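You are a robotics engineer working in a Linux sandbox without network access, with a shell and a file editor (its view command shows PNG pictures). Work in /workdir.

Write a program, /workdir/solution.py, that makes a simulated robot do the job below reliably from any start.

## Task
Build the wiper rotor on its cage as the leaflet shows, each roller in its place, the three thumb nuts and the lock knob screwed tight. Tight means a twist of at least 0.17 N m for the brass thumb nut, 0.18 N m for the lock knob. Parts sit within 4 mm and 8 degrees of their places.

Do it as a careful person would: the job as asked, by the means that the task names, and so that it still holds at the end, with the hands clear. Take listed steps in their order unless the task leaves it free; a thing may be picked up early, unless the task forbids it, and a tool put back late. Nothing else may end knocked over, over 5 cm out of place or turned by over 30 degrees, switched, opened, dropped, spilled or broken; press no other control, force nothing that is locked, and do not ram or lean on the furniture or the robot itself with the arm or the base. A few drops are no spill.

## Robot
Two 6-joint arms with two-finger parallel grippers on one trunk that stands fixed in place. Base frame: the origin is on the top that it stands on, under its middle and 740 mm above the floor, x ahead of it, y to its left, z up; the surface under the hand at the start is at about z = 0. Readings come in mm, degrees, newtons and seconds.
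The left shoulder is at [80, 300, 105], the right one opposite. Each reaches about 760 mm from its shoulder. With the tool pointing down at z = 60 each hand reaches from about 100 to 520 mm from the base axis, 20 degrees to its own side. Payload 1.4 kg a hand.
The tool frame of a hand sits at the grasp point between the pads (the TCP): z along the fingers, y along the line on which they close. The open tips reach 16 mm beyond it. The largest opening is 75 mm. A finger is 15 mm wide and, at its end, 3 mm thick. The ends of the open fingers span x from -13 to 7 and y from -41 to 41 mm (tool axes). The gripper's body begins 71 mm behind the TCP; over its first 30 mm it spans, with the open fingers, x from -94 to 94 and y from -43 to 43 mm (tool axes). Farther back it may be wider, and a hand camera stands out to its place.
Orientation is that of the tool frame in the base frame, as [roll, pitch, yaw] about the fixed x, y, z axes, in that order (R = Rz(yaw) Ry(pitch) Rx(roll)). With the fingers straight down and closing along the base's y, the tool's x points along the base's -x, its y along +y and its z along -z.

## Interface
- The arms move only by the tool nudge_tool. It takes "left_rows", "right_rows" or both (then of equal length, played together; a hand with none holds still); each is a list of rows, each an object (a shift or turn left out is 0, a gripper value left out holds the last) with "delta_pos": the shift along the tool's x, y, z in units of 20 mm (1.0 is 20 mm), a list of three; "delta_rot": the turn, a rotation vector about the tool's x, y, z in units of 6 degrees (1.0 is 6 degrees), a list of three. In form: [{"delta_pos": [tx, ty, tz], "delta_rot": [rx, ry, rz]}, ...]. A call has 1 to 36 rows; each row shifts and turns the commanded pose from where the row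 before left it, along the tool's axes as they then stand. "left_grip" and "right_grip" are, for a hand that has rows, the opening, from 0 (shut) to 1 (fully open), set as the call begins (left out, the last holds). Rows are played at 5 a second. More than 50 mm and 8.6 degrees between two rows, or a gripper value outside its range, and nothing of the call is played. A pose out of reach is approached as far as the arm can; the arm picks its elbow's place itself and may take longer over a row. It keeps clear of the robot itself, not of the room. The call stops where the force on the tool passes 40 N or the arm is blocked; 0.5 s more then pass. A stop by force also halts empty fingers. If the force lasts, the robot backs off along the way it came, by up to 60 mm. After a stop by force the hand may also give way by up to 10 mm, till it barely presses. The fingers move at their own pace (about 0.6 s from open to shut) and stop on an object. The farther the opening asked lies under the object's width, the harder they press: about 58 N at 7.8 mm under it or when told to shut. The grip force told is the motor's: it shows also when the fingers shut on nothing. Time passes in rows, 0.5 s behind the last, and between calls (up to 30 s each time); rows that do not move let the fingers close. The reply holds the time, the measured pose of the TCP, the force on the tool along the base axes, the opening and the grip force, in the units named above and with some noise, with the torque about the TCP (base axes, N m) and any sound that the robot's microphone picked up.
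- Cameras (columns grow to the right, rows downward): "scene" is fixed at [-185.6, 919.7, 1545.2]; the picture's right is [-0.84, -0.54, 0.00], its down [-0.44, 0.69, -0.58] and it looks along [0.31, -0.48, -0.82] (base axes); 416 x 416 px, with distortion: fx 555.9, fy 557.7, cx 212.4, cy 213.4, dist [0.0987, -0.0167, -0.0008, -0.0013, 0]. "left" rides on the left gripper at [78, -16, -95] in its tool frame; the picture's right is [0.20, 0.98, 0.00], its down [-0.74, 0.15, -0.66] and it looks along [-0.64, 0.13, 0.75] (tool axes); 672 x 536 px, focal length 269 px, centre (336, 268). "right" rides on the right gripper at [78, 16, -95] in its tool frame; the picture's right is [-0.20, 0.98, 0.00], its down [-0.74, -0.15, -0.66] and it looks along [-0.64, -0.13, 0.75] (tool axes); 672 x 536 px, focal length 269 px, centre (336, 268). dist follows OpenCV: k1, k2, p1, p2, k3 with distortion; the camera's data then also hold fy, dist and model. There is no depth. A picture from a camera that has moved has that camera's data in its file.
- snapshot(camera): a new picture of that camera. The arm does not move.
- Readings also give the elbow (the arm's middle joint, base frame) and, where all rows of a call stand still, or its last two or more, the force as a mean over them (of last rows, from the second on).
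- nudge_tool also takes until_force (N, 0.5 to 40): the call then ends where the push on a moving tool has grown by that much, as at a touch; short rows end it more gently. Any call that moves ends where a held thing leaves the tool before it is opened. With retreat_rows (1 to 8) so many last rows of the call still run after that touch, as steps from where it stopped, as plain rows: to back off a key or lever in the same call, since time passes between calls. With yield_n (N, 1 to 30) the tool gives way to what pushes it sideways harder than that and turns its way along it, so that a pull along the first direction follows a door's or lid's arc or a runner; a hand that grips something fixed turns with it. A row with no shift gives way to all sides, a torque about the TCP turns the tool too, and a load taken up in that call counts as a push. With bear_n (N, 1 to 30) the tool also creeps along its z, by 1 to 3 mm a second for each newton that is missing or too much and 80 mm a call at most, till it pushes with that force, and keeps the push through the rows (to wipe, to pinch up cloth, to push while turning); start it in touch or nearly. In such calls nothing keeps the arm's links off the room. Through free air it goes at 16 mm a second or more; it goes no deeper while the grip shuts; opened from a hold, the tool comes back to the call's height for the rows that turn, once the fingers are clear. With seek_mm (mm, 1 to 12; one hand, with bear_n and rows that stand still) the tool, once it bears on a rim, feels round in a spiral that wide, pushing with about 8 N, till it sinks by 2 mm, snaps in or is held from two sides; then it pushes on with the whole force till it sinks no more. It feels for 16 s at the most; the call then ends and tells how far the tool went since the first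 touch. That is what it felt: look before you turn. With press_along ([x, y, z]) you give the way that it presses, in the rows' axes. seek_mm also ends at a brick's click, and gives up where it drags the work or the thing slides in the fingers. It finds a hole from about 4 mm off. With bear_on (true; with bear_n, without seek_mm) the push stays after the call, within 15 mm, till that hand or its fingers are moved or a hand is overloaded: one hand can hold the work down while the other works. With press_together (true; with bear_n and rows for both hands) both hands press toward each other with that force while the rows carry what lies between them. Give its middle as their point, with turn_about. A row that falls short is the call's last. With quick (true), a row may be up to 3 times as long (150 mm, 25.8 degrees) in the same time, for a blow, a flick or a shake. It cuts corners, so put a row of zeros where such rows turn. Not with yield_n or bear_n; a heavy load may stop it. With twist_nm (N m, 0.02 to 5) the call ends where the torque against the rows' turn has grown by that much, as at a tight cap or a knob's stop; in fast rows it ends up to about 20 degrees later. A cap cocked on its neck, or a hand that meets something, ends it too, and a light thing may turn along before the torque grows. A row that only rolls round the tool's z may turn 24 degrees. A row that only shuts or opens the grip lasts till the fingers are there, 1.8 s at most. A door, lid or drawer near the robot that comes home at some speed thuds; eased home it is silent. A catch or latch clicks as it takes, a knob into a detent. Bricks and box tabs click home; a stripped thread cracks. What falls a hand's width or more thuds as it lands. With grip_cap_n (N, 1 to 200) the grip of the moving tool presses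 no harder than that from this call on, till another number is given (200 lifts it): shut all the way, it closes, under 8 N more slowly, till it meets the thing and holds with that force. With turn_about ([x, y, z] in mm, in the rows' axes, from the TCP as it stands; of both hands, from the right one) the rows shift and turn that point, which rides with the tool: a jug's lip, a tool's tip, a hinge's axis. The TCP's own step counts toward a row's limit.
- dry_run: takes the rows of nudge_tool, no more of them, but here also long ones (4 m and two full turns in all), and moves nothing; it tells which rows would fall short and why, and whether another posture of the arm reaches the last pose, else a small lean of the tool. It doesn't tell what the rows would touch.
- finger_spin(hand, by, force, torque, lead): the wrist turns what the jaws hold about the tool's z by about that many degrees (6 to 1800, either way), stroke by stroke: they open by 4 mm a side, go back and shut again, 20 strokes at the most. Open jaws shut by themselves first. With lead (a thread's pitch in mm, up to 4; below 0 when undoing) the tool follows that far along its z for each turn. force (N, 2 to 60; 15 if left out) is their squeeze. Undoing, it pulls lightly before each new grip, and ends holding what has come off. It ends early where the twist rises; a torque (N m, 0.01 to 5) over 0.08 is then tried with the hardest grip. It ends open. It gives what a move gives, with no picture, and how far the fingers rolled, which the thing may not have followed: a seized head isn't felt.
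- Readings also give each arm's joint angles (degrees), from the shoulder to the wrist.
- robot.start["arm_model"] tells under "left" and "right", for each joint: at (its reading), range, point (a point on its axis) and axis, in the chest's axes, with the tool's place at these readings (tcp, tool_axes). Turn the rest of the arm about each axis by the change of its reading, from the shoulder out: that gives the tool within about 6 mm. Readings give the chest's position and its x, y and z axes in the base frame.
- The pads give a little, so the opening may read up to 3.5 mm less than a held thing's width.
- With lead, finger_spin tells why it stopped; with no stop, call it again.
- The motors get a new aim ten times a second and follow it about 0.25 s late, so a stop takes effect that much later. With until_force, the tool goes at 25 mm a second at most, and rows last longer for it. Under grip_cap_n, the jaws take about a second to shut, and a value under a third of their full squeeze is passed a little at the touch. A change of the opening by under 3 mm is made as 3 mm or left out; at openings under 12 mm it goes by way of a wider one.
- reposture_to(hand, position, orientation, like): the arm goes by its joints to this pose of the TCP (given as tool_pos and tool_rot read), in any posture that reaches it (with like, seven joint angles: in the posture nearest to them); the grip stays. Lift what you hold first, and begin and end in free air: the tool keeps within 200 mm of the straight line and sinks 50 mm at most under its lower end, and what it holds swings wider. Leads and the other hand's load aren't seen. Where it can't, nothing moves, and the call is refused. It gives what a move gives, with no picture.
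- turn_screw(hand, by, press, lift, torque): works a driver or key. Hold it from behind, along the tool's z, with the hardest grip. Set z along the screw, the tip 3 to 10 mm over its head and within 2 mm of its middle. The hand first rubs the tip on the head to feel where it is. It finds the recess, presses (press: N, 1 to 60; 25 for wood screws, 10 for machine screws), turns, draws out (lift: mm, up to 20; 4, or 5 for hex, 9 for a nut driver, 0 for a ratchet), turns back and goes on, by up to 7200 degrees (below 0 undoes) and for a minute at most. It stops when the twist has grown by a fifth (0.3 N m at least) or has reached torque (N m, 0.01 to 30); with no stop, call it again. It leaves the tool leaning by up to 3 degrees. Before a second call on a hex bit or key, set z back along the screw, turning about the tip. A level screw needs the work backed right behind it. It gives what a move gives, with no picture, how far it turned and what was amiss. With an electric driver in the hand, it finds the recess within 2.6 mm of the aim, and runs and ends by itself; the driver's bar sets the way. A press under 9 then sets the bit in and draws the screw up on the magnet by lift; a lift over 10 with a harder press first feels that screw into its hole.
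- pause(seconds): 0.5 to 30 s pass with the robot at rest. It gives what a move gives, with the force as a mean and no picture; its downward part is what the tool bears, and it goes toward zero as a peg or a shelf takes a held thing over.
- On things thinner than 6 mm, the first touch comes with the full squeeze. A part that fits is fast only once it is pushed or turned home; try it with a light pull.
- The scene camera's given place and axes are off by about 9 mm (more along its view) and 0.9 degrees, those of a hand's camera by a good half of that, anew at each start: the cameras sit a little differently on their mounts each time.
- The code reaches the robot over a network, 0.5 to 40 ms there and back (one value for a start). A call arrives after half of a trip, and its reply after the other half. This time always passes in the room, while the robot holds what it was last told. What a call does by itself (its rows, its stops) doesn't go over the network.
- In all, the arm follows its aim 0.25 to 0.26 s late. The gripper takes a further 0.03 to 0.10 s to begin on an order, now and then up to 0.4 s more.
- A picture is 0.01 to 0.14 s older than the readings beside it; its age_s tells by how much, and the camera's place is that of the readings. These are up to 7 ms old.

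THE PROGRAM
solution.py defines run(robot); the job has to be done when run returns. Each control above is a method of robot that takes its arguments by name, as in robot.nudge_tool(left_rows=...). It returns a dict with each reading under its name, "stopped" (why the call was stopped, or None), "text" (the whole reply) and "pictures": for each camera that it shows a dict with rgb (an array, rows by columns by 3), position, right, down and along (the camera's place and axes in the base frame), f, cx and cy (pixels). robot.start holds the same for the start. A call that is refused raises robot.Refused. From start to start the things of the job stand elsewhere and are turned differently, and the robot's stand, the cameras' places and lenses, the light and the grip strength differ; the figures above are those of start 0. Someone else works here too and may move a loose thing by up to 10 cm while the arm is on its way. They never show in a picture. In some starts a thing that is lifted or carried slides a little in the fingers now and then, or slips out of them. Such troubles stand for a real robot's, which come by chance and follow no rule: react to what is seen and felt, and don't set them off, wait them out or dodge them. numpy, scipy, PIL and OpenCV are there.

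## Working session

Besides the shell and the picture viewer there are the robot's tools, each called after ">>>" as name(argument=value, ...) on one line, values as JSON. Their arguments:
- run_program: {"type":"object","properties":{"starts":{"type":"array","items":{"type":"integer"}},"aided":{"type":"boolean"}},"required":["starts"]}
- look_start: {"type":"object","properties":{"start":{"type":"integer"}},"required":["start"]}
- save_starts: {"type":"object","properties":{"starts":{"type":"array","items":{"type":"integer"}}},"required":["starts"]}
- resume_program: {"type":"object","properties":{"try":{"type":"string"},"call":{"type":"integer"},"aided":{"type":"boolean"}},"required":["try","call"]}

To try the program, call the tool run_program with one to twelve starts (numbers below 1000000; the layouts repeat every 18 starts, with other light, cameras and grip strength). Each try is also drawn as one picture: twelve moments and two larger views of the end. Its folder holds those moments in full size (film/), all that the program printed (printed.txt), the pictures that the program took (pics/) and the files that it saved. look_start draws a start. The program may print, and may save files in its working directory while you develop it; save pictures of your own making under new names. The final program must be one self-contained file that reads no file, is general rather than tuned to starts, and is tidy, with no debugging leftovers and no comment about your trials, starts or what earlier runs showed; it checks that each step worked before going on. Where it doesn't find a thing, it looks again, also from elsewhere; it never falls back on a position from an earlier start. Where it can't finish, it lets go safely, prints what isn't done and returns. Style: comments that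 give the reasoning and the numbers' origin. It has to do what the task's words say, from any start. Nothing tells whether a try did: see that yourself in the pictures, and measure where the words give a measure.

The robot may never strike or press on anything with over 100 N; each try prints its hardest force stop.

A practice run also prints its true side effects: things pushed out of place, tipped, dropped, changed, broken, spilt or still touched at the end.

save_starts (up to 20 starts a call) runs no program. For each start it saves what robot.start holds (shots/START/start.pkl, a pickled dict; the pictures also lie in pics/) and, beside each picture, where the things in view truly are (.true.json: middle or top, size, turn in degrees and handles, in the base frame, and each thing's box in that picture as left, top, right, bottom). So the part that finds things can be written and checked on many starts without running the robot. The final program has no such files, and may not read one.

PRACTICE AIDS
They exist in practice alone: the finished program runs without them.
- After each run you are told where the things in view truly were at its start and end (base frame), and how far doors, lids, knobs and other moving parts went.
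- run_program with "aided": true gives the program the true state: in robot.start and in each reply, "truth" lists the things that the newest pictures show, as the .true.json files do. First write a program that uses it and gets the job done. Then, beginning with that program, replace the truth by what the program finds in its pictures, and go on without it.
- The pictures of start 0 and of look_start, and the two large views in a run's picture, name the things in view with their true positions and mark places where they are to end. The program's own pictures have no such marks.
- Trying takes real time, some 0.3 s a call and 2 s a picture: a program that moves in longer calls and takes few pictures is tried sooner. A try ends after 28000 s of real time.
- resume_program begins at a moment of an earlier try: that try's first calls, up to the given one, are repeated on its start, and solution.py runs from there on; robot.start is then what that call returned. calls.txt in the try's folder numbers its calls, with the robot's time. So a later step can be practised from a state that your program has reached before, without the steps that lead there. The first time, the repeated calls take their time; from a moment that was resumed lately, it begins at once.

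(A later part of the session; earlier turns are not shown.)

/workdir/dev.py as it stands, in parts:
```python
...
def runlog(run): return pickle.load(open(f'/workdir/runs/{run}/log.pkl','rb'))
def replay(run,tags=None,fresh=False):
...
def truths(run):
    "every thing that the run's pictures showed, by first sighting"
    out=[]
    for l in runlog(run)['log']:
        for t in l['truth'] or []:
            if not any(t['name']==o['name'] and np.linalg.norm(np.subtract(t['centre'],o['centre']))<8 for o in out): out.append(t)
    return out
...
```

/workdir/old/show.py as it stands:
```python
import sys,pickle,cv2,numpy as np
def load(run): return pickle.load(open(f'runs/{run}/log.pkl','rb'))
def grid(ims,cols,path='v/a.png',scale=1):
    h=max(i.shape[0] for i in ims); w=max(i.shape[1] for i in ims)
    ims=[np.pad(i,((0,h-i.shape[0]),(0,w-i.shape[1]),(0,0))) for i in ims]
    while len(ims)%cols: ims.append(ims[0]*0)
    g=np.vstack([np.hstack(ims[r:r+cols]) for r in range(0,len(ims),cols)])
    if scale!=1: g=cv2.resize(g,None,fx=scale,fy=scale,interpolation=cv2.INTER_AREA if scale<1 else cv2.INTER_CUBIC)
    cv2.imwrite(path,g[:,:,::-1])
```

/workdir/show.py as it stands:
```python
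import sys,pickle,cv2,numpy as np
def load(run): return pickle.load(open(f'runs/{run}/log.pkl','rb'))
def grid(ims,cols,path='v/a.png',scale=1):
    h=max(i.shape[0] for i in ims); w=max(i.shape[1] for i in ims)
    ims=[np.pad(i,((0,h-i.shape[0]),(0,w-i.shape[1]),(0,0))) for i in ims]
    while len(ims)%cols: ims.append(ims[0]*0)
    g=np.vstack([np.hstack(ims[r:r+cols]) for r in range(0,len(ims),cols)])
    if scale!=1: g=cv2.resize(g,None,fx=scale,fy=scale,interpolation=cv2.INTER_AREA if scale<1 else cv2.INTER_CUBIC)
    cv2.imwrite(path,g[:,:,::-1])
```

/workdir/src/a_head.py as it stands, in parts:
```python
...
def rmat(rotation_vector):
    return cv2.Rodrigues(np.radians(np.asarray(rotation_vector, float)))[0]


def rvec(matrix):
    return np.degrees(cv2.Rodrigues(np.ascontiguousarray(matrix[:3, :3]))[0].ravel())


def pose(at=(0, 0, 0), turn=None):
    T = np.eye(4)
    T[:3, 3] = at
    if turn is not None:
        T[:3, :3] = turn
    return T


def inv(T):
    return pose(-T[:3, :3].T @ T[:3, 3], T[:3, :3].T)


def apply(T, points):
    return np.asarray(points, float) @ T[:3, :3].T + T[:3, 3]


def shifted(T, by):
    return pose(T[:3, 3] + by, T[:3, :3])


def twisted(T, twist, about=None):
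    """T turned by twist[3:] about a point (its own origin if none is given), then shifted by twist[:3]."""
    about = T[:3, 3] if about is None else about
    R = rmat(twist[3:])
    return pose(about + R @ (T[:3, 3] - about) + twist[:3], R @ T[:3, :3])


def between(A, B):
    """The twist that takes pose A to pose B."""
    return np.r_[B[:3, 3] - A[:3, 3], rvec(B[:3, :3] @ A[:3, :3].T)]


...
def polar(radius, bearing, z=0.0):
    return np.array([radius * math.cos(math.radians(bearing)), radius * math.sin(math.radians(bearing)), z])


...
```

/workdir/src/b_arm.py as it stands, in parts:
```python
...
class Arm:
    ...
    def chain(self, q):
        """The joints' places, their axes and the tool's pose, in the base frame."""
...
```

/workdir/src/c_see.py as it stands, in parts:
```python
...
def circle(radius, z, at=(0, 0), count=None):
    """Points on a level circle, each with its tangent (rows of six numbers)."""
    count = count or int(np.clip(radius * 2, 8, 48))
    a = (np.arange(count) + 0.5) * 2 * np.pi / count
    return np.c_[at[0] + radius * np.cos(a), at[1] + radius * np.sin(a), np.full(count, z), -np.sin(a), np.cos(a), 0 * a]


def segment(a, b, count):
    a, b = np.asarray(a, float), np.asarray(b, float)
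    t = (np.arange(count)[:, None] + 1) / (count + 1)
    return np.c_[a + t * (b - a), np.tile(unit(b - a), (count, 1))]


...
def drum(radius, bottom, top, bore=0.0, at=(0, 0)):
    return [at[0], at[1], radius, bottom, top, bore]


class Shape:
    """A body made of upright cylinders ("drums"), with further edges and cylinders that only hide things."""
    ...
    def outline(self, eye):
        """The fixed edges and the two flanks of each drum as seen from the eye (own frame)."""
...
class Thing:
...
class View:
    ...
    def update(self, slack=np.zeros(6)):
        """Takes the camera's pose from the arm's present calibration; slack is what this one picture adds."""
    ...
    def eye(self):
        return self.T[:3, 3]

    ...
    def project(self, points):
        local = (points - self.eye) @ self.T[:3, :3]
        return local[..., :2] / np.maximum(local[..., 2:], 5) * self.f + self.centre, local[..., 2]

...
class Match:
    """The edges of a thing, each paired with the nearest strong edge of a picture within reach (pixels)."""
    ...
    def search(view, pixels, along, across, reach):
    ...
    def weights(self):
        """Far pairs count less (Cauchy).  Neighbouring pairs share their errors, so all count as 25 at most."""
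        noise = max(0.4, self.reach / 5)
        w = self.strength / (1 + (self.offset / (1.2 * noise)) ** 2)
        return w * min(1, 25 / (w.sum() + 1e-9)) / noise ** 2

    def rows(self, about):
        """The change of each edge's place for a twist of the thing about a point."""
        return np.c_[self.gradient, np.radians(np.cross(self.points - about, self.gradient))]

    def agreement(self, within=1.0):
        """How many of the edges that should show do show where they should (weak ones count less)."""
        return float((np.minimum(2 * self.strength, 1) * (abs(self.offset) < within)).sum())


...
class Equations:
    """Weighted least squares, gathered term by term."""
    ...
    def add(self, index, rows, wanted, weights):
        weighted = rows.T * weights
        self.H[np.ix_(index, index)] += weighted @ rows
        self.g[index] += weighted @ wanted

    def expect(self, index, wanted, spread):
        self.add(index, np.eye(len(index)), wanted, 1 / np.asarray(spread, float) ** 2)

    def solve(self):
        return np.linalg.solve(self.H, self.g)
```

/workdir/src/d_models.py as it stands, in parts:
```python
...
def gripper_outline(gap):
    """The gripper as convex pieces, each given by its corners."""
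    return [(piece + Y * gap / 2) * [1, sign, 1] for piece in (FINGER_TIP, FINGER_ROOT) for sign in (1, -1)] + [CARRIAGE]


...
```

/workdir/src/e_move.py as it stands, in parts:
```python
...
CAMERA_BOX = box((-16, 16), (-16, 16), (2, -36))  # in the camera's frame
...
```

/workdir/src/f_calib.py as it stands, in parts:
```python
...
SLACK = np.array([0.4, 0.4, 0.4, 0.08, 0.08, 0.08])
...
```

>>> resume_program(try="runs/007_start0", call=4, aided=true)

```text
start 0: the program ran to its end; ended at 284 s after 304 calls; force stops 0; side effects: none; picture: runs/011_start0/film.png
truly, at the start (base frame, mm): long roller middle [256.0, 218.0, 21.0], turned 140.0 degrees; short roller middle [345.0, 316.0, 11.0], turned 153.0 degrees; medium roller middle [330.0, 409.0, 16.0], turned 103.0 degrees; short roller middle [213.0, -44.0, 11.0], turned 20.0 degrees; long roller middle [301.0, 263.0, 21.0], turned -12.0 degrees; medium roller middle [132.0, 189.0, 16.0], turned 154.0 degrees; guide ring middle [394.0, -294.0, 15.0], turned -66.0 degrees; medium roller middle [231.0, 34.0, 16.0], turned 15.0 degrees; short roller middle [461.0, 159.0, 11.0], turned 16.0 degrees; medium roller middle [264.0, -26.0, 16.0], turned -12.0 degrees; short roller middle [461.0, 39.0, 11.0], turned 15.0 degrees; long roller middle [400.0, 37.0, 21.0], turned -132.0 degrees; drive spider middle [312.0, -516.0, 37.0], turned 174.0 degrees; spreader disc middle [163.0, -189.0, 7.0], turned -171.0 degrees; hex coupling middle [492.0, -68.0, 10.0], turned 35.0 degrees; brass thumb nut middle [578.0, -365.0, 7.0], turned 165.0 degrees
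truly, at the end (base frame, mm): short roller middle [345.0, 316.0, 11.0], turned 153.0 degrees; medium roller middle [330.0, 409.0, 16.0], turned 103.0 degrees; short roller middle [213.0, -44.0, 11.0], turned 20.0 degrees; guide ring middle [394.0, -294.0, 15.0], turned -66.0 degrees; medium roller middle [231.0, 34.0, 16.0], turned 15.0 degrees; long roller middle [311.0, 134.0, 21.0], turned 160.0 degrees; short roller middle [461.0, 159.0, 11.0], turned 16.0 degrees; medium roller middle [264.0, -26.0, 16.0], turned -12.0 degrees; short roller middle [461.0, 39.0, 11.0], turned 15.0 degrees; long roller middle [400.0, 37.0, 21.0], turned -132.0 degrees; drive spider middle [312.0, -516.0, 37.0], turned 174.0 degrees; spreader disc middle [163.0, -189.0, 7.0], turned -171.0 degrees; hex coupling middle [492.0, -68.0, 10.0], turned 35.0 degrees; brass thumb nut middle [578.0, -365.0, 7.0], turned 165.0 degrees; brass thumb nut middle [151.0, -309.0, 7.0], turned 162.0 degrees; brass thumb nut middle [188.0, -98.0, 7.0], turned -1.0 degrees
every row is in reach
every row is in reach
right hand would fall short: row 35, 36 (row 35: the arm would meet the robot's body; short by 8.0 mm and 1.0 degrees; no clear posture reaches the last pose from here; it does with the tool turned by [5.0, 14.0, -3.0] degrees about the base axes)
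every row is in reach
dry 220 90.33680200576782
disc [-0.09 -0.12  0.99] [-1.58 -0.6   0.29  0.01  0.09  0.34]
disc [-0.42  0.64  0.64] [ 0.48  0.06  0.22 -0.02 -0.24 -0.14]
disc [ 0.42 -0.6   0.68] [ 0.37 -0.08  0.17  0.33  0.    0.21]
nut [-0.3  -0.12  0.95] [-1.   -0.42 -0.29 -0.44  0.27  0.03]
nut [-0.55 -0.62  0.57] [ 0.85 -0.07  0.29  0.03 -0.28 -0.13]
nut [-0.28  0.52  0.81] [-0.48  0.57 -0.36  0.18 -0.02 -0.14]
knob [0.21 0.14 0.97] [ 0.65 -1.4   1.68 -0.32 -0.18  0.25]
knob [-0.33 -0.79  0.52] [ 1.12 -0.83 -0.9   0.31 -0.11 -0.28]
knob [0.07 0.89 0.45] [-0.7   1.58 -0.25 -0.07  0.27  0.43]
coupling [-0.31  0.17  0.93] [ 1.51 -2.15  0.98  0.21  0.09 -0.14]
coupling [-0.54 -0.54  0.64] [ 0.82  0.02  0.14  0.03 -0.25 -0.07]
coupling [-0.06  0.54  0.84] [-1.03 -0.08 -1.97 -0.22  0.36 -0.18]
exact
[[ 0.02 -0.28 -0.18  0.02  0.12]
 [ 1.82  1.92  1.92  2.42  2.32]
 [ 2.33  2.03  1.13  1.33  2.03]
 [-0.3  -0.3  -0.25 -0.25 -0.3 ]
 [-0.87 -0.87 -0.78 -0.78 -0.87]
 [-0.25 -0.35 -0.25 -0.25 -0.25]]
rounded
[[-0.68  0.12 -0.48  0.02  0.42]
 [ 1.62  2.12  2.52  2.32  2.92]
 [ 1.23  0.53  1.43 -1.07 -0.57]
 [-0.32 -0.27 -0.32 -0.22 -0.27]
 [-0.74 -0.65 -0.74 -0.57 -0.65]
 [-0.3  -0.3  -0.3  -0.3  -0.3 ]]
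turn
[[ 0.82  0.52  0.32  1.42  0.32]
 [ 2.92  2.22  2.22  1.92  1.92]
 [-3.17 -2.47 -1.97 -3.37 -2.57]
 [-0.13 -0.28 -0.15 -0.12 -0.4 ]
 [ 0.08  0.18  0.22  0.43  0.14]
 [-0.24 -0.44 -0.29 -0.23 -0.38]]
[-0.29 -0.68  0.55  0.09 -0.18  0.03]
[-0.11 -0.22 -0.23 -0.03  0.01 -0.15]
[-0.23  0.06  0.59 -0.19  0.23  0.12]
[-0.69 -0.37  0.16  0.17 -0.23  0.07]
[ 0.78  0.06 -0.1   0.02  0.1  -0.05]
[ 0.28  0.45 -0.56 -0.1  -0.06 -0.25]
[-0.2  -0.02  1.12 -0.05 -0.21  0.09]
[-0.61 -0.28 -0.84  0.22  0.21 -0.02]
wall 459 cpu 97 {'dry_run': 150, 'nudge_tool': 195, 'snapshot': 18}
```

```bash
cd /workdir && export OMP_NUM_THREADS=1 && cat > t1.py <<'E'
exec(open('dev.py').read())
import collections
D=runlog('011_start0')['dry']
print(collections.Counter(re.sub(r'[-\d.]+','#',t.split(';')[0].split('(')[-1]) for g,t in D))
A,V=replay('011_start0'); arm=A['right']; V=V['right']
ims=[]
tr={'disc':(163,-189,7),'nut':(188,-98,7),'knob':(219,-341,8),'coupling':(492,-68,10)}
for v in V:
    c=np.array(tr[v.tag])-[375,-70,0]
    p,d=v.project(c); r=int(v.f*(22 if v.tag!='disc' else 36)/d)
    im=cv2.getRectSubPix(v.rgb,(2*r,2*r),tuple(p.tolist()))
    ims.append(cv2.resize((255*(im/255)**.7).astype(np.uint8),(300,300),interpolation=cv2.INTER_CUBIC))
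grid([ims[i*3+j] for j in range(3) for i in range(4)],4)
# self distances at the boundary
def parts(q):
    pl,ax,T=arm.chain(q)
    pts={'grip':apply(T,np.vstack([(c[:,None]+c[None,:]).reshape(-1,3)/2 for c in gripper_outline(75)])),'cam':apply(T@arm.told_mount,CAMERA_BOX),
         'wrist':np.linspace(pl[3],pl[4],5),'motor':np.linspace(pl[4],apply(T,[-44,0,-110]),5),'j5':np.linspace(pl[4],pl[4]+55*arm.side*ax[4],3),'fore':np.linspace(pl[2],pl[3],10)}
    def seg(p,a,b):
        t=np.clip((p-a)@(b-a)/((b-a)@(b-a)),0,1); return np.linalg.norm(p-a-t[:,None]*(b-a),axis=1).min()
    return {k:(round(seg(p,np.zeros(3),Z*700)),round(seg(p,pl[0]*[1,1,0],pl[0])),round(seg(p,pl[1],pl[2]))) for k,p in pts.items()}
n=0
for g,t in D:
    m=re.search(r"\(row (\d+): the arm would meet.*?short by ([\d.]+) mm and ([\d.]+)",t)
    if m:
        k=int(m.group(1))-1; n+=1
        if n<45: print(k,m.group(2),g[k].round(0),' '.join(f'{a}:{b[0]},{b[1]},{b[2]}' for a,b in parts(g[k]).items()))
print(n)
E
python3 t1.py
```

```text
Counter({'every row is in reach': 119, "row #: the arm would meet the robot's body": 101})
34 8.0 [-19. -26. 148.  63. 102.  90.] grip:318,64,45 cam:315,158,143 wrist:393,160,141 motor:393,135,115 j5:393,160,141 fore:270,194,0
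32 4.0 [ 93. -14. 135.  83.  86. -94.] grip:115,63,45 cam:215,168,151 wrist:113,202,170 motor:142,156,135 j5:96,202,170 fore:113,232,0
30 4.0 [-28. -48. 145.  66. 105. -56.] grip:346,59,46 cam:384,114,102 wrist:358,165,151 motor:374,139,124 j5:374,165,151 fore:238,196,0
33 9.0 [ 79.   7. 121.  60.  78.  18.] grip:35,184,166 cam:118,150,110 wrist:116,283,238 motor:106,264,237 j5:117,283,238 fore:116,260,0
32 12.0 [ 49. -23. 139.  74.  79. -55.] grip:167,56,37 cam:325,86,74 wrist:242,192,167 motor:235,155,137 j5:241,192,167 fore:242,221,0
15 11.0 [103.  -9.  99.  77.  92. -72.] grip:2,229,188 cam:129,268,218 wrist:66,344,252 motor:54,317,256 j5:15,344,256 fore:82,262,0
16 7.0 [90.  6. 86. 80. 80. -3.] grip:5,289,222 cam:95,227,118 wrist:59,389,252 motor:50,365,259 j5:59,389,259 fore:59,267,0
34 15.0 [ 62. -42. 150.  60.  76.  67.] grip:117,66,48 cam:143,147,138 wrist:232,152,137 motor:214,133,115 j5:208,152,137 fore:241,183,0
35 13.0 [ 58.   1. 134.  67.  78.  23.] grip:127,90,84 cam:167,111,88 wrist:209,222,192 motor:200,193,172 j5:209,222,192 fore:209,238,0
23 5.0 [86. 21. 85. 84. 88. 23.] grip:11,259,198 cam:39,248,140 wrist:101,389,250 motor:93,360,253 j5:101,389,253 fore:83,272,0
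30 9.0 [-59. -36. 136.  76.  90. -47.] grip:348,60,42 cam:338,99,79 wrist:419,200,175 motor:424,162,146 j5:424,200,175 fore:186,223,0
7 79.0 [108.  -5.  80.  85. 113.  98.] grip:5,296,210 cam:103,377,300 wrist:69,399,249 motor:43,374,252 j5:36,399,252 fore:92,263,0
29 6.0 [ 88.   1. 121.  61.  95.  -1.] grip:15,202,181 cam:152,119,79 wrist:79,285,239 motor:80,265,238 j5:72,285,239 fore:79,259,0
35 13.0 [ 90. -40. 161.  35.  97. -72.] grip:83,94,88 cam:256,131,119 wrist:189,136,118 motor:169,136,118 j5:142,136,118 fore:218,149,0
7 53.0 [118.  -5.  80.  85.  92. -76.] grip:19,286,204 cam:57,327,229 wrist:99,399,249 motor:89,372,252 j5:86,399,252 fore:114,263,0
33 5.0 [ 16. -25. 144.  69.  65.  87.] grip:192,65,45 cam:181,205,190 wrist:326,174,153 motor:302,146,128 j5:326,174,153 fore:305,208,0
31 6.0 [  82.   21.  102.   83.   83. -109.] grip:28,211,164 cam:197,308,263 wrist:103,333,245 motor:92,297,239 j5:103,333,245 fore:99,272,0
29 7.0 [-129.  -18.  134.   68.   75.   -7.] grip:374,119,103 cam:319,63,21 wrist:443,217,189 motor:443,189,169 j5:443,217,189 fore:272,232,0
34 6.0 [ 36. -17. 143.  67.  77. 105.] grip:180,64,45 cam:140,219,203 wrist:280,181,159 motor:265,152,132 j5:280,181,159 fore:278,213,0
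29 5.0 [ -8. -31. 136.  82.  82.  68.] grip:277,64,46 cam:217,172,152 wrist:368,196,169 motor:358,153,135 j5:368,196,169 fore:290,225,0
35 11.0 [ 32. -16. 138.  56.  95. -13.] grip:242,129,109 cam:289,54,24 wrist:298,214,190 motor:298,196,177 j5:298,214,190 fore:287,225,0
35 14.0 [ 39. -19. 150.  54.  55. -55.] grip:152,78,62 cam:303,48,52 wrist:272,165,145 motor:239,153,134 j5:272,165,145 fore:272,192,0
8 6.0 [98. -5. 81. 84. 91. 35.] grip:13,273,197 cam:122,272,175 wrist:61,396,250 motor:43,369,253 j5:18,396,253 fore:86,263,0
32 10.0 [-14. -15. 141.  73.  97. -67.] grip:312,66,46 cam:426,138,119 wrist:402,184,159 motor:395,148,128 j5:402,184,159 fore:288,217,0
33 13.0 [ 72. -30. 143.  66.  94. -55.] grip:151,58,39 cam:308,104,93 wrist:197,178,158 motor:197,149,131 j5:166,178,158 fore:197,207,0
30 11.0 [-52. -56. 143.  69. 105.  71.] grip:339,52,34 cam:336,126,115 wrist:345,170,157 motor:373,142,129 j5:373,170,157 fore:157,199,0
30 5.0 [ 15. -30. 135.  72.  83. -25.] grip:257,93,75 cam:316,62,29 wrist:328,208,182 motor:324,174,157 j5:330,208,182 fore:305,226,0
30 9.0 [-76. -54. 138.  80.  61. -55.] grip:312,66,56 cam:292,47,37 wrist:351,179,161 motor:371,145,133 j5:371,179,161 fore:114,211,0
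27 5.0 [96.  2. 91. 73. 99. 23.] grip:1,283,221 cam:78,229,158 wrist:32,379,252 motor:32,360,267 j5:32,379,267 fore:41,265,0
28 4.0 [-37. -49. 136.  76.  92.  56.] grip:326,61,44 cam:260,136,123 wrist:355,196,175 motor:373,159,146 j5:373,196,175 fore:211,218,0
34 9.0 [-59. -50. 154.  58.  71.  13.] grip:354,56,36 cam:251,45,42 wrist:373,136,123 motor:395,121,104 j5:395,136,123 fore:149,170,0
27 11.0 [-76. -45. 138.  62.  64. -33.] grip:375,113,100 cam:314,45,28 wrist:385,201,183 motor:417,181,167 j5:417,201,183 fore:138,215,0
7 14.0 [108.  -5.  80.  85.  77. -31.] grip:1,280,200 cam:122,241,126 wrist:69,399,249 motor:63,373,252 j5:37,399,252 fore:92,263,0
34 5.0 [ 86.   2. 116.  56. 100. 116.] grip:32,218,193 cam:41,351,326 wrist:81,309,247 motor:81,296,257 j5:80,309,257 fore:82,263,0
31 5.0 [ 87. -23. 135.  84.  71. -97.] grip:111,65,46 cam:225,141,128 wrist:150,201,170 motor:167,159,138 j5:122,201,170 fore:150,229,0
32 4.0 [100. -10. 137.  76. 102. -66.] grip:89,80,61 cam:218,158,131 wrist:101,201,172 motor:128,164,143 j5:77,201,172 fore:101,230,0
6 56.0 [128.  -5.  80.  85. 115. -31.] grip:6,280,198 cam:121,269,130 wrist:142,399,249 motor:115,375,252 j5:139,399,252 fore:149,263,0
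31 4.0 [77. 31. 88. 71. 70.  3.] grip:38,301,241 cam:65,235,141 wrist:164,395,252 motor:143,378,269 j5:164,395,269 fore:126,275,0
32 9.0 [ 94. -33. 143.  66.  94. -79.] grip:95,75,55 cam:240,146,134 wrist:176,178,159 motor:173,149,132 j5:123,178,159 fore:181,206,0
28 6.0 [-106.  -48.  135.   84.   83.   75.] grip:327,59,45 cam:413,176,162 wrist:364,193,170 motor:375,149,135 j5:375,193,170 fore:170,220,0
7 4.0 [102.  -5.  80.  85.  97. -21.] grip:16,277,203 cam:143,243,115 wrist:61,399,249 motor:42,372,252 j5:11,399,252 fore:87,263,0
30 8.0 [-71. -36. 135.  73.  88. -20.] grip:369,88,70 cam:287,61,22 wrist:421,204,180 motor:431,170,153 j5:431,204,180 fore:172,224,0
34 12.0 [ 65.  -4. 139.  30.  53.  54.] grip:26,180,163 cam:67,202,174 wrist:180,243,205 motor:146,243,219 j5:180,243,219 fore:183,225,0
16 4.0 [94. -4. 89. 80. 91. 48.] grip:4,252,191 cam:91,276,205 wrist:59,375,252 motor:51,349,257 j5:43,375,257 fore:73,264,0
101
```

View /workdir/v/a.png

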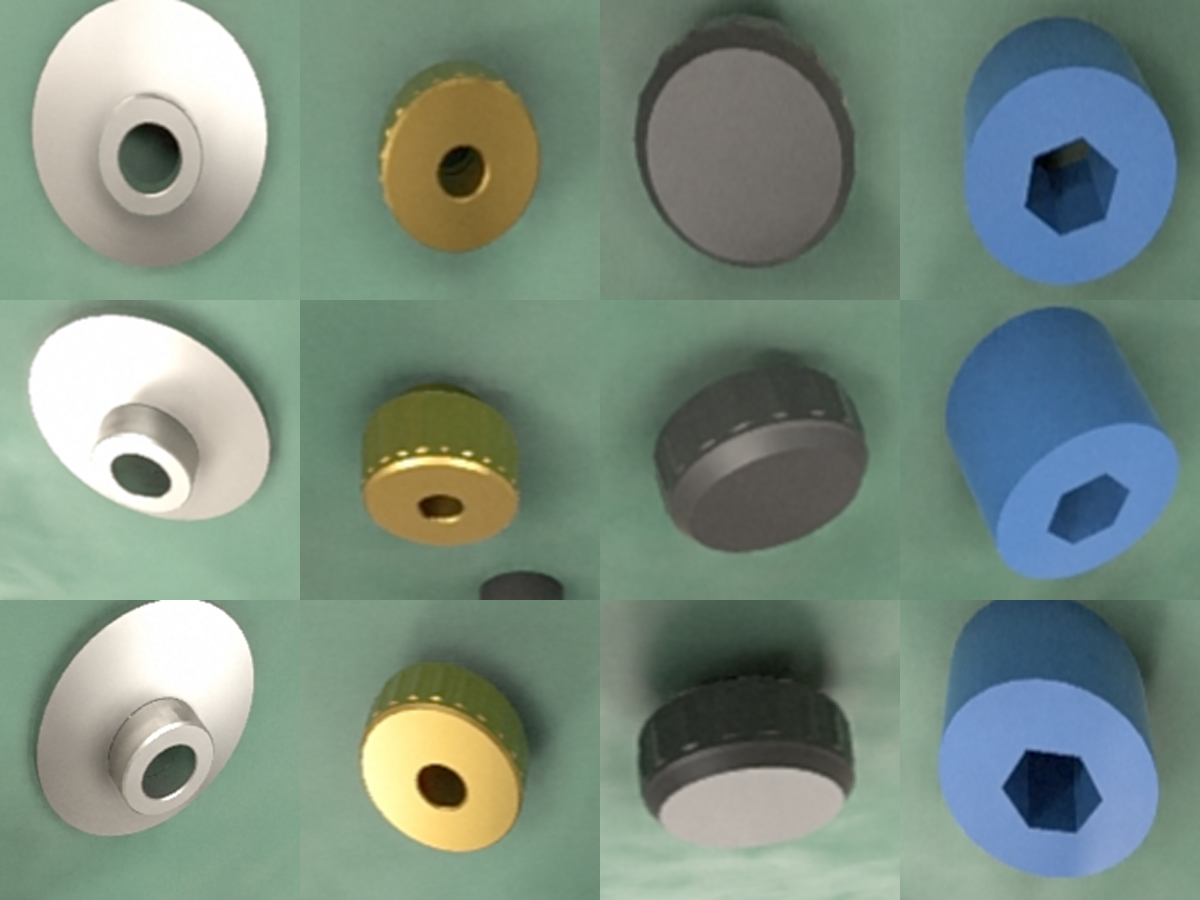

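```bash
cd /workdir && export OMP_NUM_THREADS=1 && cat >> dev.py <<'E'
def fit_model(fn,p,spread,T,views,free=(3,3,.2,.2,.2,5),reaches=(6,5,4,3,3,2,2,2)):
    "fits a parametric shape and its pose to several views"
    names=list(p); x=np.array([p[k] for k in names],float); x0=x.copy(); sp=np.array([spread.get(k,2) for k in names]); T0=T
    mk=lambda x: fn(**dict(zip(names,x)))
    for reach in reaches:
        n=len(x); E=Equations(n+6+6*len(views)); E.expect(np.arange(n),x0-x,sp); E.expect(n+np.arange(6),between(T,T0),free)
        th=Thing('x',mk(x),T); alt=[mk(x+1e-4*e) for e in np.eye(n)]; ag=[]
        for i,v in enumerate(views):
            si=n+6+6*i+np.arange(6); E.expect(si,-v.slack,SLACK*1.5)
            m=Match(v,th,reach); eye=apply(inv(T),v.eye); o=th.shape.outline(eye)[:,:3]
            if not len(m.points): continue
            k=cKDTree(apply(T,o)).query(m.points)[1]
            J=np.array([((((a.outline(eye)[:,:3]-o)[k]/1e-4)@T[:3,:3].T)*m.gradient).sum(1) if len(a.outline(eye))==len(o) else 0*k for a in alt]).T
            E.add(np.r_[np.arange(n+6),si],np.c_[J,m.rows(T[:3,3]),-m.rows(v.eye)],m.offset,m.weights()*4); ag.append(round(m.agreement()/len(m.points),2))
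        s=E.solve(); x=x+s[:n]; T=twisted(T,s[n:n+6])
        for i,v in enumerate(views): v.update(v.slack+s[n+6+6*i:n+12+6*i])
    print({k:round(float(a),2) for k,a in zip(names,x)},'at',T[:3,3],rvec(T),ag)
    return Thing('x',mk(x),T)
def crop(view,things,c,size,out=400,dots=True,gamma=.7,masked=True):
    p,d=view.project(np.asarray(c,float)); r=view.f*size/d; k=out/(2*r)
    M=np.array([[k,0,out/2-k*p[0]],[0,k,out/2-k*p[1]]])
    im=cv2.warpAffine((255*(view.rgb/255)**gamma).astype(np.uint8),M,(out,out),flags=cv2.INTER_CUBIC)
    for t in things if dots else []:
        for q in Match(view,t,2,things,masked).pixels: cv2.circle(im,tuple(np.round((q-p)*k+out/2).astype(int).tolist()),1,(255,0,255),-1)
    return im
E
cat > t1.py <<'E'
exec(open('dev.py').read())
V=replay('010_start0')[1]['right']+replay('011_start0')[1]['right']
def hexagon(r,z,n=3): 
    c=[polar(r,60*i,z) for i in range(7)]; return np.vstack([segment(a,b,n) for a,b in zip(c,c[1:])])
def spider(t,tip,root,hole,hub,z1,step,z2,hexr,z3,stud,top,R,ha):
    E=[]
    for b in (0,120,240):
        M=rmat(Z*b)
        for z in (0,t):
            for s in (1,-1): E.append(segment(M@polar(root,60*s,z),M@[R+.1*tip,s*tip*.995,z],8))
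            c=circle(tip,z,(R,0),20); c=c[[0,1,2,3,4,15,16,17,18,19]]; E.append(np.c_[c[:,:3]@M.T,c[:,3:]@M.T])
            E.append(circle(hole,z,polar(R,b),10))
    Hx=np.vstack([hexagon(hexr,z3)]+[segment(polar(hexr,60*i,z2),polar(hexr,60*i,z3),5) for i in range(6)]); M=rmat(Z*ha); E.append(np.c_[Hx[:,:3]@M.T,Hx[:,3:]@M.T])
    F=[drum(tip,0,t,hole,polar(R,b)) for b in (0,120,240)]+[drum(tip+(35-r)*.1,0,t,0,polar(r,b)) for b in (0,120,240) for r in (5,11,17,22,27)]+[drum(hexr*.87,z2,z3)]
    return Shape([drum(hub,t,z1),drum(step,z1,z2),drum(stud,z3,top)],E,F)
J=np.array([375,-70,0]); out=[]
vs=[v for v in V if v.tag=='spider']
best=None
for b in range(0,120,6):
    th=Thing('x',spider(6,9,14,3.3,9,32,6,45,6.5,62,3,73,40,0),pose(np.array([312,-516,0])-J,rmat(Z*b)))
    for dx in range(-12,13,3):
      for dy in range(-12,13,3):
        t2=Thing('x',th.shape,shifted(th.T,[dx,dy,0])); s=sum(Match(v,t2,3).agreement(3) for v in vs[:1])
        if best is None or s>best[0]: best=(s,t2.T,b,dx,dy)
print(best[2:])
th=fit_model(spider,dict(t=6,tip=9,root=14,hole=3.3,hub=9,z1=32,step=6,z2=45,hexr=6.5,z3=62,stud=3,top=73,R=40,ha=0),dict(ha=20,z1=5,z2=5,z3=5),best[1],vs,reaches=(10,8,6,5,4,3,3,2,2,2))
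grid([crop(v,[th],th.at+Z*35,58,600) for v in vs],2)
E
python3 t1.py
```

```text
(24, 0, 9)
{'t': 5.88, 'tip': 10.13, 'root': 16.49, 'hole': 3.24, 'hub': 8.96, 'z1': 28.18, 'step': 6.76, 'z2': 41.58, 'hexr': 6.37, 'z3': 60.48, 'stud': 2.84, 'top': 71.77, 'R': 40.11, 'ha': -0.02} at [ -62.35 -435.32    0.03] [ 0.47 -0.04 24.12] [0.86, 0.9, 0.85, 0.81]
```

View /workdir/v/a.png

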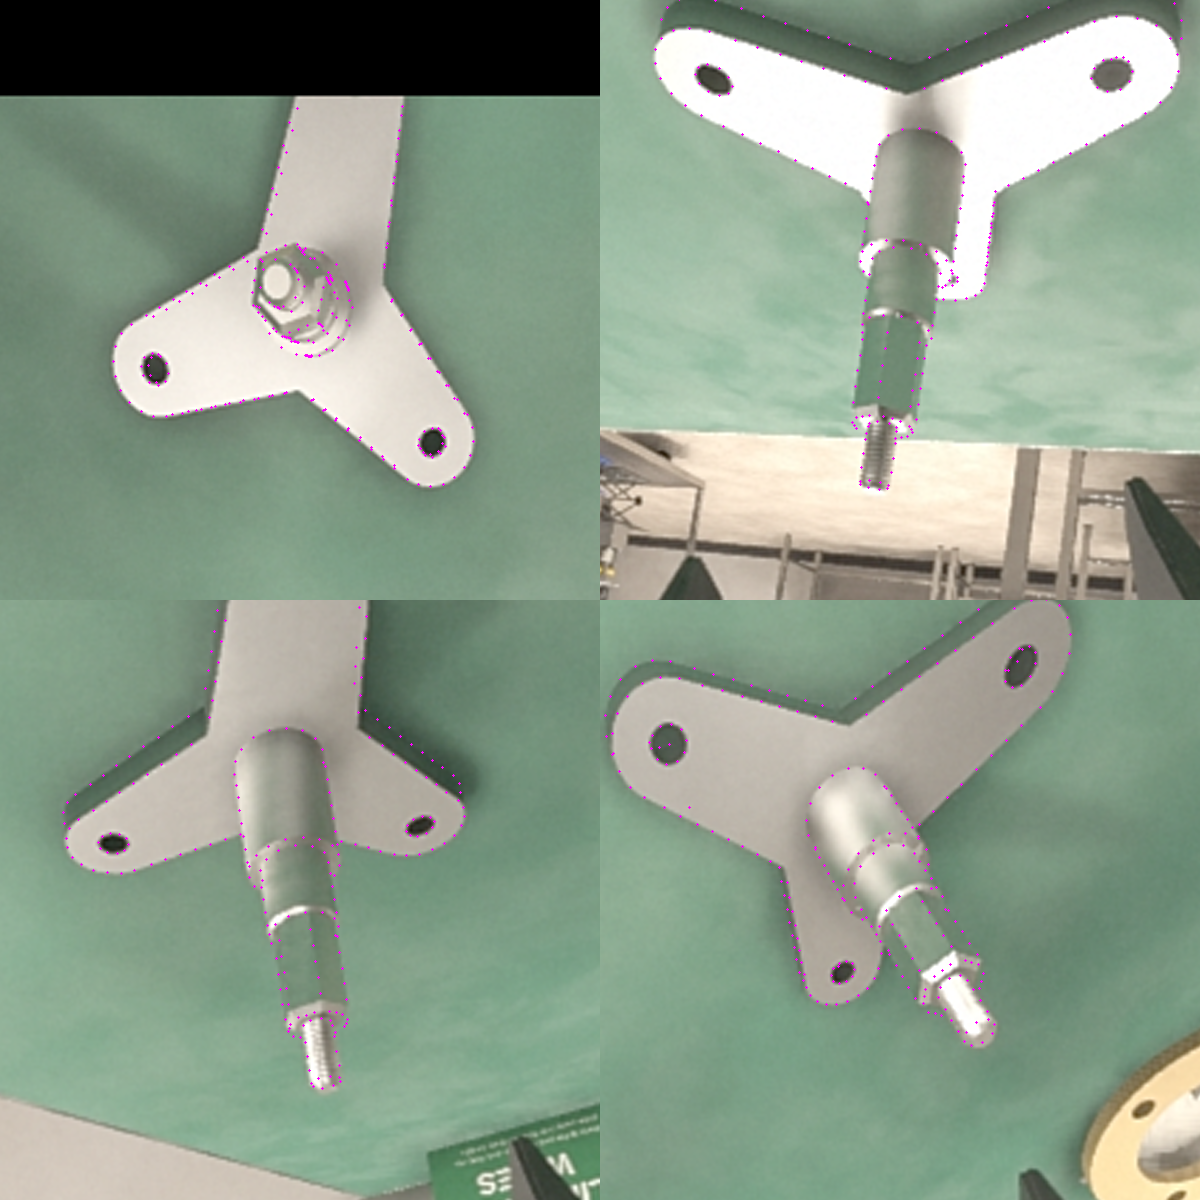

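```bash
cd /workdir && export OMP_NUM_THREADS=1 && cat > t1.py <<'E'
exec(open('dev.py').read())
V=replay('010_start0')[1]['right']+replay('011_start0')[1]['right']
def hexagon(r,z,n=3): 
    c=[polar(r,60*i,z) for i in range(7)]; return np.vstack([segment(a,b,n) for a,b in zip(c,c[1:])])
J=np.array([375,-70,0]); out=[]
def go(tag,fn,p,sp,at,yaws=(0,),free=(3,3,.2,.2,.2,5),size=20,tilts=((0,0,0),)):
    vs=[v for v in V if v.tag==tag]; sh=fn(**p)
    c=[Thing('x',sh,pose(np.array(at)-J+[dx,dy,0],rmat(np.array(tl,float))@rmat(Z*b))) for b in yaws for tl in tilts for dx in (-2,0,2) for dy in (-2,0,2)]
    T=max(c,key=lambda t:sum(Match(v,t,3).agreement(2) for v in vs)).T
    print(tag,end=' '); th=fit_model(fn,p,sp,T,vs,free,reaches=(8,6,5,4,3,3,2,2,2))
    out.extend([crop(v,[th],th.at+Z*7,size,300) for v in vs[-3:]])
go('ring',lambda ro,ri,t,h,R:Shape([drum(ro,0,t,ri)],[circle(h,z,polar(R,b),12) for b in (0,120,240) for z in (t,)]),dict(ro=50,ri=28.5,t=8,h=4.5,R=40),{},(394,-294,11),range(0,120,10),(3,3,3,5,5,10),58,[polar(12,b) for b in range(0,360,45)])
go('disc',lambda r,t,hub,z1,top,bore:Shape([drum(r,0,t)],[circle(hub,top),circle(bore,top),circle(hub,z1)],[drum(hub,0,top,bore)]),dict(r=28,t=1.5,hub=11.5,z1=5,top=13,bore=7),{},(163,-189,0),size=34)
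go('nut',lambda r,z0,z1,rt,top,bore,col:Shape([drum(r,z0,z1),drum(col,0,z0)],[circle(rt,top),circle(bore,top)]),dict(r=11,z0=4,z1=13,rt=10.3,top=14,bore=3,col=7),{},(188,-98,0))
go('knob',lambda r,z0,z1,rt,top,col:Shape([drum(r,z0,z1),drum(col,0,z0)],[circle(rt,top)]),dict(r=15,z0=5,z1=14,rt=12.5,top=17,col=7),{},(219,-341,0),size=24)
go('coupling',lambda r,top,hx:Shape([drum(r,0,top)],[hexagon(hx,top,4)]),dict(r=14,top=20,hx=6.6),{},(492,-68,0),range(0,60,10),size=24)
grid([out[i*3+j] for j in range(3) for i in range(5)],5)
for r in ['008_start2']: print([t for t in truths(r) if t['name'] in('lock knob','hex coupling')])
E
python3 t1.py
```

```text
ring {'ro': 50.1, 'ri': 29.88, 't': 8.05, 'h': 4.7, 'R': 40.02} at [  18.71 -222.6    11.67] [ 8.54 -9.3  23.73] [0.96, 0.99, 0.98, 0.97]
disc {'r': 28.52, 't': 2.43, 'hub': 11.76, 'z1': 3.97, 'top': 12.82, 'bore': 7.28} at [-212.51 -118.41    0.28] [-0.1   0.34  0.28] [0.98, 0.94, 0.86, 0.82]
nut {'r': 11.13, 'z0': 4.58, 'z1': 13.73, 'rt': 11.09, 'top': 13.77, 'bore': 3.38, 'col': 5.71} at [-185.78  -28.1     0.1 ] [ 0.33 -0.05  0.1 ] [0.95, 0.96, 0.74]
knob {'r': 15.21, 'z0': 5.0, 'z1': 12.99, 'rt': 13.18, 'top': 15.54, 'col': 7.85} at [-156.41 -270.54    0.29] [0.11 0.21 0.  ] [0.9, 0.73, 0.78]
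coupling {'r': 14.29, 'top': 20.34, 'hx': 6.69} at [117.97   3.38   0.13] [ 0.16 -0.03  5.19] [0.97, 0.97, 0.98]
[{'name': 'hex coupling', 'centre': [190.0, -412.0, 10.0], 'size': [24.0, 28.0, 20.0], 'yaw': -7.0, 'tilt': 0, 'foot_top_z': [0.0, 20.0]}, {'name': 'lock knob', 'centre': [232.0, -351.0, 8.0], 'size': [30.0, 30.0, 16.0], 'yaw': -3.0, 'tilt': 0, 'foot_top_z': [0.0, 16.0]}]
```

View /workdir/v/a.png

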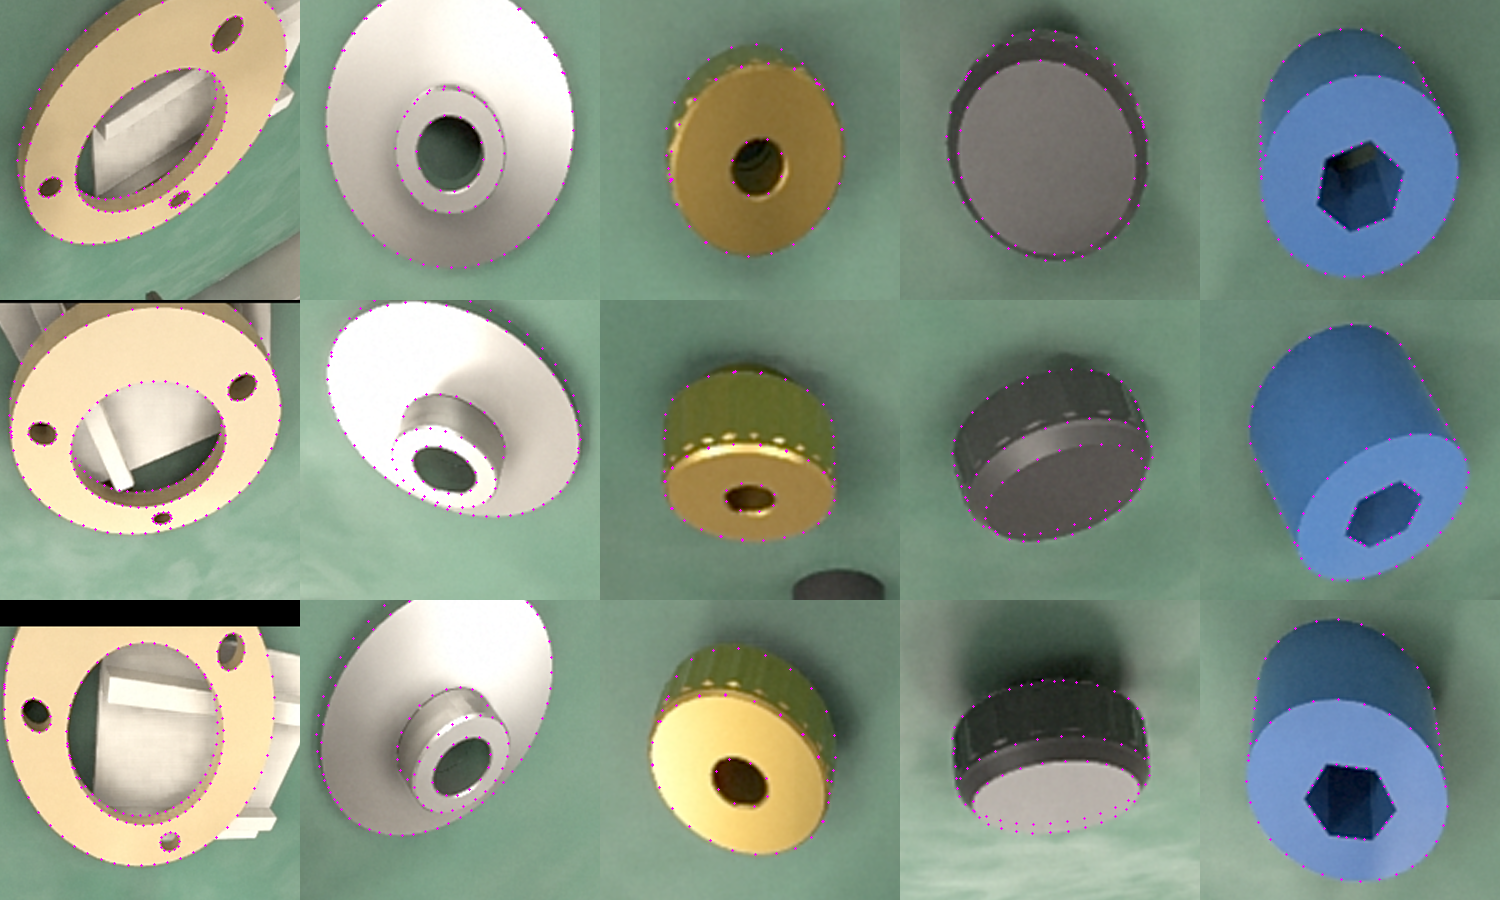

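```bash
cd /workdir && export OMP_NUM_THREADS=1 && cat > t1.py <<'E'
exec(open('dev.py').read())
ims=[]
for run in ['007_start0','007_start15','007_start17','008_start4','008_start5','008_start6']:
    L=[l for l in runlog(run)['log'] if l['tag']=='leaf']
    print(run,len(L))
    if L: ims.append(np.asarray(L[0]['pic']['rgb'])[:400,100:600])
grid(ims,3)
E
python3 t1.py
```

```text
007_start0 2
007_start15 1
007_start17 0
008_start4 1
008_start5 1
008_start6 1
```

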